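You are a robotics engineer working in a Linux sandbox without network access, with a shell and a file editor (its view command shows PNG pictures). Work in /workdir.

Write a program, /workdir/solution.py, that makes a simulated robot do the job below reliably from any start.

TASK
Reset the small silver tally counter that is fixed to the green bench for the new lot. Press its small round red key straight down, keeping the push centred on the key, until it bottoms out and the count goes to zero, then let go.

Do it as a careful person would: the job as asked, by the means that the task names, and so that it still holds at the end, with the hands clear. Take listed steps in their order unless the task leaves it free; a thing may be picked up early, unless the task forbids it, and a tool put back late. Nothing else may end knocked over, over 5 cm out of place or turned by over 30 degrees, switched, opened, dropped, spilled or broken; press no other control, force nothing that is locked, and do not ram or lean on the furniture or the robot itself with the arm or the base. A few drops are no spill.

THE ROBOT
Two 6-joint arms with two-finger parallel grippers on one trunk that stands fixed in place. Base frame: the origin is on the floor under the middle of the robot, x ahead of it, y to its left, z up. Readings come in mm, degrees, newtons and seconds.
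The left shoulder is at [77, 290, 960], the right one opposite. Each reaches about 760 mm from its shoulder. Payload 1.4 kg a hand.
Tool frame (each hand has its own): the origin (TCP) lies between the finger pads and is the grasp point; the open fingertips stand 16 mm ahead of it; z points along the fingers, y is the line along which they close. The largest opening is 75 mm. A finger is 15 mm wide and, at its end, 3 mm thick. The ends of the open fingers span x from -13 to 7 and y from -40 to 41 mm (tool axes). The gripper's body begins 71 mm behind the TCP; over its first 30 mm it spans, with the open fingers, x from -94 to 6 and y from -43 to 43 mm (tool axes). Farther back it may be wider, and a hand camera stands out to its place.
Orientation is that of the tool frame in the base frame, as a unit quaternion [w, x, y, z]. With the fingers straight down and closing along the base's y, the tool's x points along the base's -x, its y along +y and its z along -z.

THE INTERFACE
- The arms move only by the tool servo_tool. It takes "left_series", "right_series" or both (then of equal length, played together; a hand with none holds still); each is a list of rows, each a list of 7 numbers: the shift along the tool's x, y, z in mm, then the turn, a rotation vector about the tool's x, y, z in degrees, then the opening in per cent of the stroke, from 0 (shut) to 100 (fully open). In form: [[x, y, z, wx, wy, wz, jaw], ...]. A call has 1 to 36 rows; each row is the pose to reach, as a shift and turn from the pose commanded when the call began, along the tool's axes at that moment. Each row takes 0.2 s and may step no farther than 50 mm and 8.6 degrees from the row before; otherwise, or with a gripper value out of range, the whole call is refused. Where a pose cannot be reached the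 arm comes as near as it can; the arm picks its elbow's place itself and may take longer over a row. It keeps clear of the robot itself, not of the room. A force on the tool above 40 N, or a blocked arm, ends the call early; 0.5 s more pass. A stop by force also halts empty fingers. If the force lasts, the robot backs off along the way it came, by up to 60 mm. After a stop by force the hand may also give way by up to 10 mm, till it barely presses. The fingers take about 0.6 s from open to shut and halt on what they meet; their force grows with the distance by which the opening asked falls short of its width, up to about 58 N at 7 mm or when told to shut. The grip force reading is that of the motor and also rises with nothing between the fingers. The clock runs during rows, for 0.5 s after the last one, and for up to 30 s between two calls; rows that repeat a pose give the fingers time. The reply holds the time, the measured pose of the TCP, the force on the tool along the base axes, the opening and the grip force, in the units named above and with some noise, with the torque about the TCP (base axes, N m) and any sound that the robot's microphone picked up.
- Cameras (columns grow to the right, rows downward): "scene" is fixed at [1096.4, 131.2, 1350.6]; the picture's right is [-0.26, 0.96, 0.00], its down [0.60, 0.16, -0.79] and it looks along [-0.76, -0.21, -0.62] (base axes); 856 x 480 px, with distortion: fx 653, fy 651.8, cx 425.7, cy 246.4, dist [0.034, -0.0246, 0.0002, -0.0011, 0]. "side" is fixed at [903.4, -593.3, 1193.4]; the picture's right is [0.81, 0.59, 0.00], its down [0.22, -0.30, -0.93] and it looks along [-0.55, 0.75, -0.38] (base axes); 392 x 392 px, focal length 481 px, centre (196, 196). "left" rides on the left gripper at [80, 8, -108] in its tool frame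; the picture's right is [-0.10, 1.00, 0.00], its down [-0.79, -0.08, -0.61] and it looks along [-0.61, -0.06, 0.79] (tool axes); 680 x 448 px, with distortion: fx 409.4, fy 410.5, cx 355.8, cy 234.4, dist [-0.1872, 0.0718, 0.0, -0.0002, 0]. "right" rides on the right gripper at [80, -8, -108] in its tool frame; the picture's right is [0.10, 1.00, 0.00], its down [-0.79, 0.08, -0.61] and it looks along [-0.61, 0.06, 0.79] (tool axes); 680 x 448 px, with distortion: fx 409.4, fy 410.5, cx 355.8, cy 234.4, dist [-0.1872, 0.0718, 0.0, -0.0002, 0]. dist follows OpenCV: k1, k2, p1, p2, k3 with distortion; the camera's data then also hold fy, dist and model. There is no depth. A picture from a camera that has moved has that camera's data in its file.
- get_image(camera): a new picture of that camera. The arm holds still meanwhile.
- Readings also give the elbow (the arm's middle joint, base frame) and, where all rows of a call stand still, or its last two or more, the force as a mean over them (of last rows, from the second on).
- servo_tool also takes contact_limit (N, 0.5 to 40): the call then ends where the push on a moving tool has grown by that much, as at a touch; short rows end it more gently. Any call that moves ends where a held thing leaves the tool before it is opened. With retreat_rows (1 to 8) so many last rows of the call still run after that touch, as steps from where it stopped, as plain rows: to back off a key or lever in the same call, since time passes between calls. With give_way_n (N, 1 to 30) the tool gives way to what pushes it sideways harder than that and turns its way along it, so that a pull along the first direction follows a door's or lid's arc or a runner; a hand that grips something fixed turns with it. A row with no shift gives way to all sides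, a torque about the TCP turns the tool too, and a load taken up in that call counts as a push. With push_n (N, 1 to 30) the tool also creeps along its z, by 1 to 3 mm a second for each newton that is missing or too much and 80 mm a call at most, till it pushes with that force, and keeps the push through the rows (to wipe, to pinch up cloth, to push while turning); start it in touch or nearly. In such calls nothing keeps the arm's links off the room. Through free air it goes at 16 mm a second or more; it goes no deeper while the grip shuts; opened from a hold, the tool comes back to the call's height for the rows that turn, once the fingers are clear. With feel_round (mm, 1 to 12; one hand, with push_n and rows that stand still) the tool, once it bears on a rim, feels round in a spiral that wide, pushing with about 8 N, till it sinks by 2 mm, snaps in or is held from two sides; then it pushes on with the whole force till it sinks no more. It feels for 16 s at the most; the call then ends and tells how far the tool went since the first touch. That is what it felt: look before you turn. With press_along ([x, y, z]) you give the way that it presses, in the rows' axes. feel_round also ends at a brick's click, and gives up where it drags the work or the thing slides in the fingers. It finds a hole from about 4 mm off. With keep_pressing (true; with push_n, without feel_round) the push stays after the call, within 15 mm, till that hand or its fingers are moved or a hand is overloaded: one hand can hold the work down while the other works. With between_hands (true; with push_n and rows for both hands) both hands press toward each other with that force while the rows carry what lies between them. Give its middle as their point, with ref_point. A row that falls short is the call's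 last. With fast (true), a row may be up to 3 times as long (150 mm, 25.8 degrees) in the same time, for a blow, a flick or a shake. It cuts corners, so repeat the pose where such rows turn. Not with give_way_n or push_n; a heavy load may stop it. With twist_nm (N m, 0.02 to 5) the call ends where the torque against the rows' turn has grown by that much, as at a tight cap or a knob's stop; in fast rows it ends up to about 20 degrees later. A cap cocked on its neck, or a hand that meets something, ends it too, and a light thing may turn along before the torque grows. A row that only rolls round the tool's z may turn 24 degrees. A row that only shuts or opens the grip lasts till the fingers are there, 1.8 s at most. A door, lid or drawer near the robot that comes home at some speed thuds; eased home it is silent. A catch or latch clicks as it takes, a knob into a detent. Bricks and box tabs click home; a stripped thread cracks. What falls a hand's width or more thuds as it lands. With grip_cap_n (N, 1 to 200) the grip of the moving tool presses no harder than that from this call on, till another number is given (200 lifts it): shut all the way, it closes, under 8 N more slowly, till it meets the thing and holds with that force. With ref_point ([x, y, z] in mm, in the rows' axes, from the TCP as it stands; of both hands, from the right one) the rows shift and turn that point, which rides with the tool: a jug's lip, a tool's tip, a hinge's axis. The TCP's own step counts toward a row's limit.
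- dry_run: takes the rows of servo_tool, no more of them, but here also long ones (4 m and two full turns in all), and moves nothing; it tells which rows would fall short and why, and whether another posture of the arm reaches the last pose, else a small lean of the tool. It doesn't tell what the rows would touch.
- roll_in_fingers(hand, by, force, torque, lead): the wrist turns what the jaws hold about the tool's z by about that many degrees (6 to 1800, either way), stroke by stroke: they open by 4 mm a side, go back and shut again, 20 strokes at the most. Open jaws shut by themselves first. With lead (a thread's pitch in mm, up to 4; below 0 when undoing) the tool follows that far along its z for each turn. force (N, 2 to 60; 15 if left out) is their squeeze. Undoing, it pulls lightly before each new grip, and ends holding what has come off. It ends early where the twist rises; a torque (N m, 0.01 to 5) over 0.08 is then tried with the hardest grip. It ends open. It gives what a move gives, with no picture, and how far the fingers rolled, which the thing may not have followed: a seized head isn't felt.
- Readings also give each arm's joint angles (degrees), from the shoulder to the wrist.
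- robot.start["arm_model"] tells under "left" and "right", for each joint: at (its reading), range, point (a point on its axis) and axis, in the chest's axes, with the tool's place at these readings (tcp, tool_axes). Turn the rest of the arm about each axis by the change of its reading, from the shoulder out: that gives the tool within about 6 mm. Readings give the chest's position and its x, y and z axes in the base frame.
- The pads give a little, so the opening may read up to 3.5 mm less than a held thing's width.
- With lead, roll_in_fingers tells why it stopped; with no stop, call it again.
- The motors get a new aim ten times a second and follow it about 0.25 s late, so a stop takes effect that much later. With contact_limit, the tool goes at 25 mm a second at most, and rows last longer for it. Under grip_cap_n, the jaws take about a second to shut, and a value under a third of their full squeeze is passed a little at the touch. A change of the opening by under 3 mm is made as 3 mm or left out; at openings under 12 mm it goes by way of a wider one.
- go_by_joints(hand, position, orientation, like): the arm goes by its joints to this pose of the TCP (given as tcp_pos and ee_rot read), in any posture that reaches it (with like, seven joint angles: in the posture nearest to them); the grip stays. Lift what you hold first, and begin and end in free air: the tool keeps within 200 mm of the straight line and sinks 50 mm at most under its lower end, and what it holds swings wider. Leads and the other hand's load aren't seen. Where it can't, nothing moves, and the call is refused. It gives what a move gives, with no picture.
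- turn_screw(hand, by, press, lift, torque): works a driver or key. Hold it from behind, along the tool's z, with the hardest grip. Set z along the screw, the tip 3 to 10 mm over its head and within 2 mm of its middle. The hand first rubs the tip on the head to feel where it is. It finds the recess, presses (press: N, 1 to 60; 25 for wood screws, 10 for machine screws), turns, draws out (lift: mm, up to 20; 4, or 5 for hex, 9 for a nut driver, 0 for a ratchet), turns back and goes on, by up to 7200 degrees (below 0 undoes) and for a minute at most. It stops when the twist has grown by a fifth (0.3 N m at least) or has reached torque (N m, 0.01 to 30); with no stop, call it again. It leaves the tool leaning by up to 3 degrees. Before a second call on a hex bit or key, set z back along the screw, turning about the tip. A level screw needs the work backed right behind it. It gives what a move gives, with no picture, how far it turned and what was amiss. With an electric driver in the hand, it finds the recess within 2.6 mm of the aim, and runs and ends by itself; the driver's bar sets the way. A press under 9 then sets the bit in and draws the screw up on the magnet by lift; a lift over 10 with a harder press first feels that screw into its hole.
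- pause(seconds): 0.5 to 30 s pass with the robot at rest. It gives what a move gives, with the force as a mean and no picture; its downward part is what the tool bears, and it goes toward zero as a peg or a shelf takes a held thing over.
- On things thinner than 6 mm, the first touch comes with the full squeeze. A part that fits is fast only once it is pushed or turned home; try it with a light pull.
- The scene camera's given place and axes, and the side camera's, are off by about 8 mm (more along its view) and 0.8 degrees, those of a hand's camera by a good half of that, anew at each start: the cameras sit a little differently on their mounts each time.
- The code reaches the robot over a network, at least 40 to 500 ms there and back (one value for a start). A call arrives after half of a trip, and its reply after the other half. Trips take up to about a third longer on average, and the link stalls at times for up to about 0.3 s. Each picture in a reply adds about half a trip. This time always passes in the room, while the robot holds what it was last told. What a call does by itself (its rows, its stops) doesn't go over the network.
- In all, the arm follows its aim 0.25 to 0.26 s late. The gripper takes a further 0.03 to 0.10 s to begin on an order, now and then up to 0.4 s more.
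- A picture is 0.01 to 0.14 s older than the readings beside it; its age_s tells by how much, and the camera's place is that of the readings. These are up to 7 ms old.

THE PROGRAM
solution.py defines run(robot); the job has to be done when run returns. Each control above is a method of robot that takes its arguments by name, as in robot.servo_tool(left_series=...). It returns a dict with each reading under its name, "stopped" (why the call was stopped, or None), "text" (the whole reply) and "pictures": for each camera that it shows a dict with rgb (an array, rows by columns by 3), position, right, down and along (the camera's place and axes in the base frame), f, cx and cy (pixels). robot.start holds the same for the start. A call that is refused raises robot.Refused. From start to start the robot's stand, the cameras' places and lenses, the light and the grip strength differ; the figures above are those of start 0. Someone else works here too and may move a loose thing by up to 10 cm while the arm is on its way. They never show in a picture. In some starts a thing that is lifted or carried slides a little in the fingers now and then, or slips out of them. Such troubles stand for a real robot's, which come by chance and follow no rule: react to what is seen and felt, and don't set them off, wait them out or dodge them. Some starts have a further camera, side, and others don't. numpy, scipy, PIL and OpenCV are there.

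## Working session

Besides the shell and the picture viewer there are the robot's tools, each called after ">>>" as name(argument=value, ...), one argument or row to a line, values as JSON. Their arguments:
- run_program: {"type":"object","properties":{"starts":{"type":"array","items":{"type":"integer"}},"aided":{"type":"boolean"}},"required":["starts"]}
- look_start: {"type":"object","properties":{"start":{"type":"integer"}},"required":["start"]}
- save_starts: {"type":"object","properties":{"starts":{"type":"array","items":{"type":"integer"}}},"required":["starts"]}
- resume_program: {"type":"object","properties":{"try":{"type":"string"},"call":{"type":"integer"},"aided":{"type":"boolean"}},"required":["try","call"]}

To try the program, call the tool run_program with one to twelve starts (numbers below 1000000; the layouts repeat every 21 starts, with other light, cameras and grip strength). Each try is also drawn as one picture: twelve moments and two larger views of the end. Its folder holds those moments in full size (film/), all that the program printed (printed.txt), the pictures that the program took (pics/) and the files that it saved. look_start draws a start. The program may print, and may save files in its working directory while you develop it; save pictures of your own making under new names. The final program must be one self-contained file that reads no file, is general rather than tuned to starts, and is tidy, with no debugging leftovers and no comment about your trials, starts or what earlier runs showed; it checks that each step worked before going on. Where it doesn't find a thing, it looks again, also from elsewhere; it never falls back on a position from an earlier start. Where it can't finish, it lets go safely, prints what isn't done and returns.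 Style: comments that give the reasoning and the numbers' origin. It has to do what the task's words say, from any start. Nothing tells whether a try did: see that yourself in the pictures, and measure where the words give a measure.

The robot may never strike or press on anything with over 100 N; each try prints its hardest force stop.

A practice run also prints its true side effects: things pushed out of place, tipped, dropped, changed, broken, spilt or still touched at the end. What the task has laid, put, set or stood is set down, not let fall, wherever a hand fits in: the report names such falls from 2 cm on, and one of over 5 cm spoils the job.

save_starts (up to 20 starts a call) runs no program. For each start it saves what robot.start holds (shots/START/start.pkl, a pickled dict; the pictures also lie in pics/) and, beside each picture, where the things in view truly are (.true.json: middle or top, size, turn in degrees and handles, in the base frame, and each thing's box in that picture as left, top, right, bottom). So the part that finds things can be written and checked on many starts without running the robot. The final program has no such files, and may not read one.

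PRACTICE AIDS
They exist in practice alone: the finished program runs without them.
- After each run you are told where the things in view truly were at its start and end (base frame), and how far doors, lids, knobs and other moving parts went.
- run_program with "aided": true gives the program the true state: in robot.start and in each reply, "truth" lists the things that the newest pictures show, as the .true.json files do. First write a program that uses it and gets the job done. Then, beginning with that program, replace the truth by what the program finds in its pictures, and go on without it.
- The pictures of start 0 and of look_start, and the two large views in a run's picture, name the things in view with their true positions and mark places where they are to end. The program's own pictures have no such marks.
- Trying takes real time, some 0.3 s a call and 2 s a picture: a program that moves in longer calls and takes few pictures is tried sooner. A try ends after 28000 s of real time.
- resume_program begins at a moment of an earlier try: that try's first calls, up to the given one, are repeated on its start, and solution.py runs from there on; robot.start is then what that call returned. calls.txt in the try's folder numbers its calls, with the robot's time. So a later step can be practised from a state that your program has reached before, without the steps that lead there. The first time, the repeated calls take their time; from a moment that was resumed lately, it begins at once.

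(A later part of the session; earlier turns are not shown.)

View /workdir/dev/final_sheet.png

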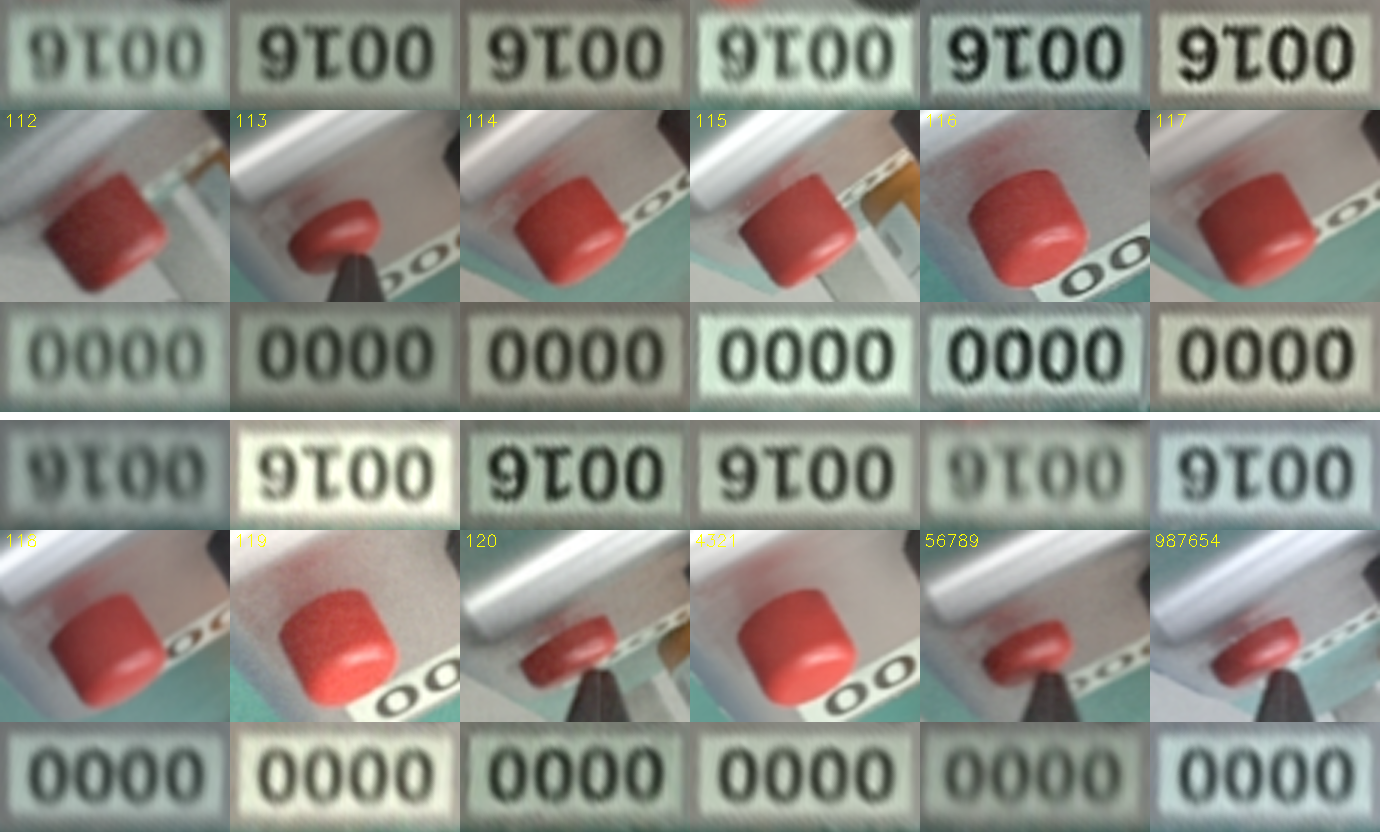

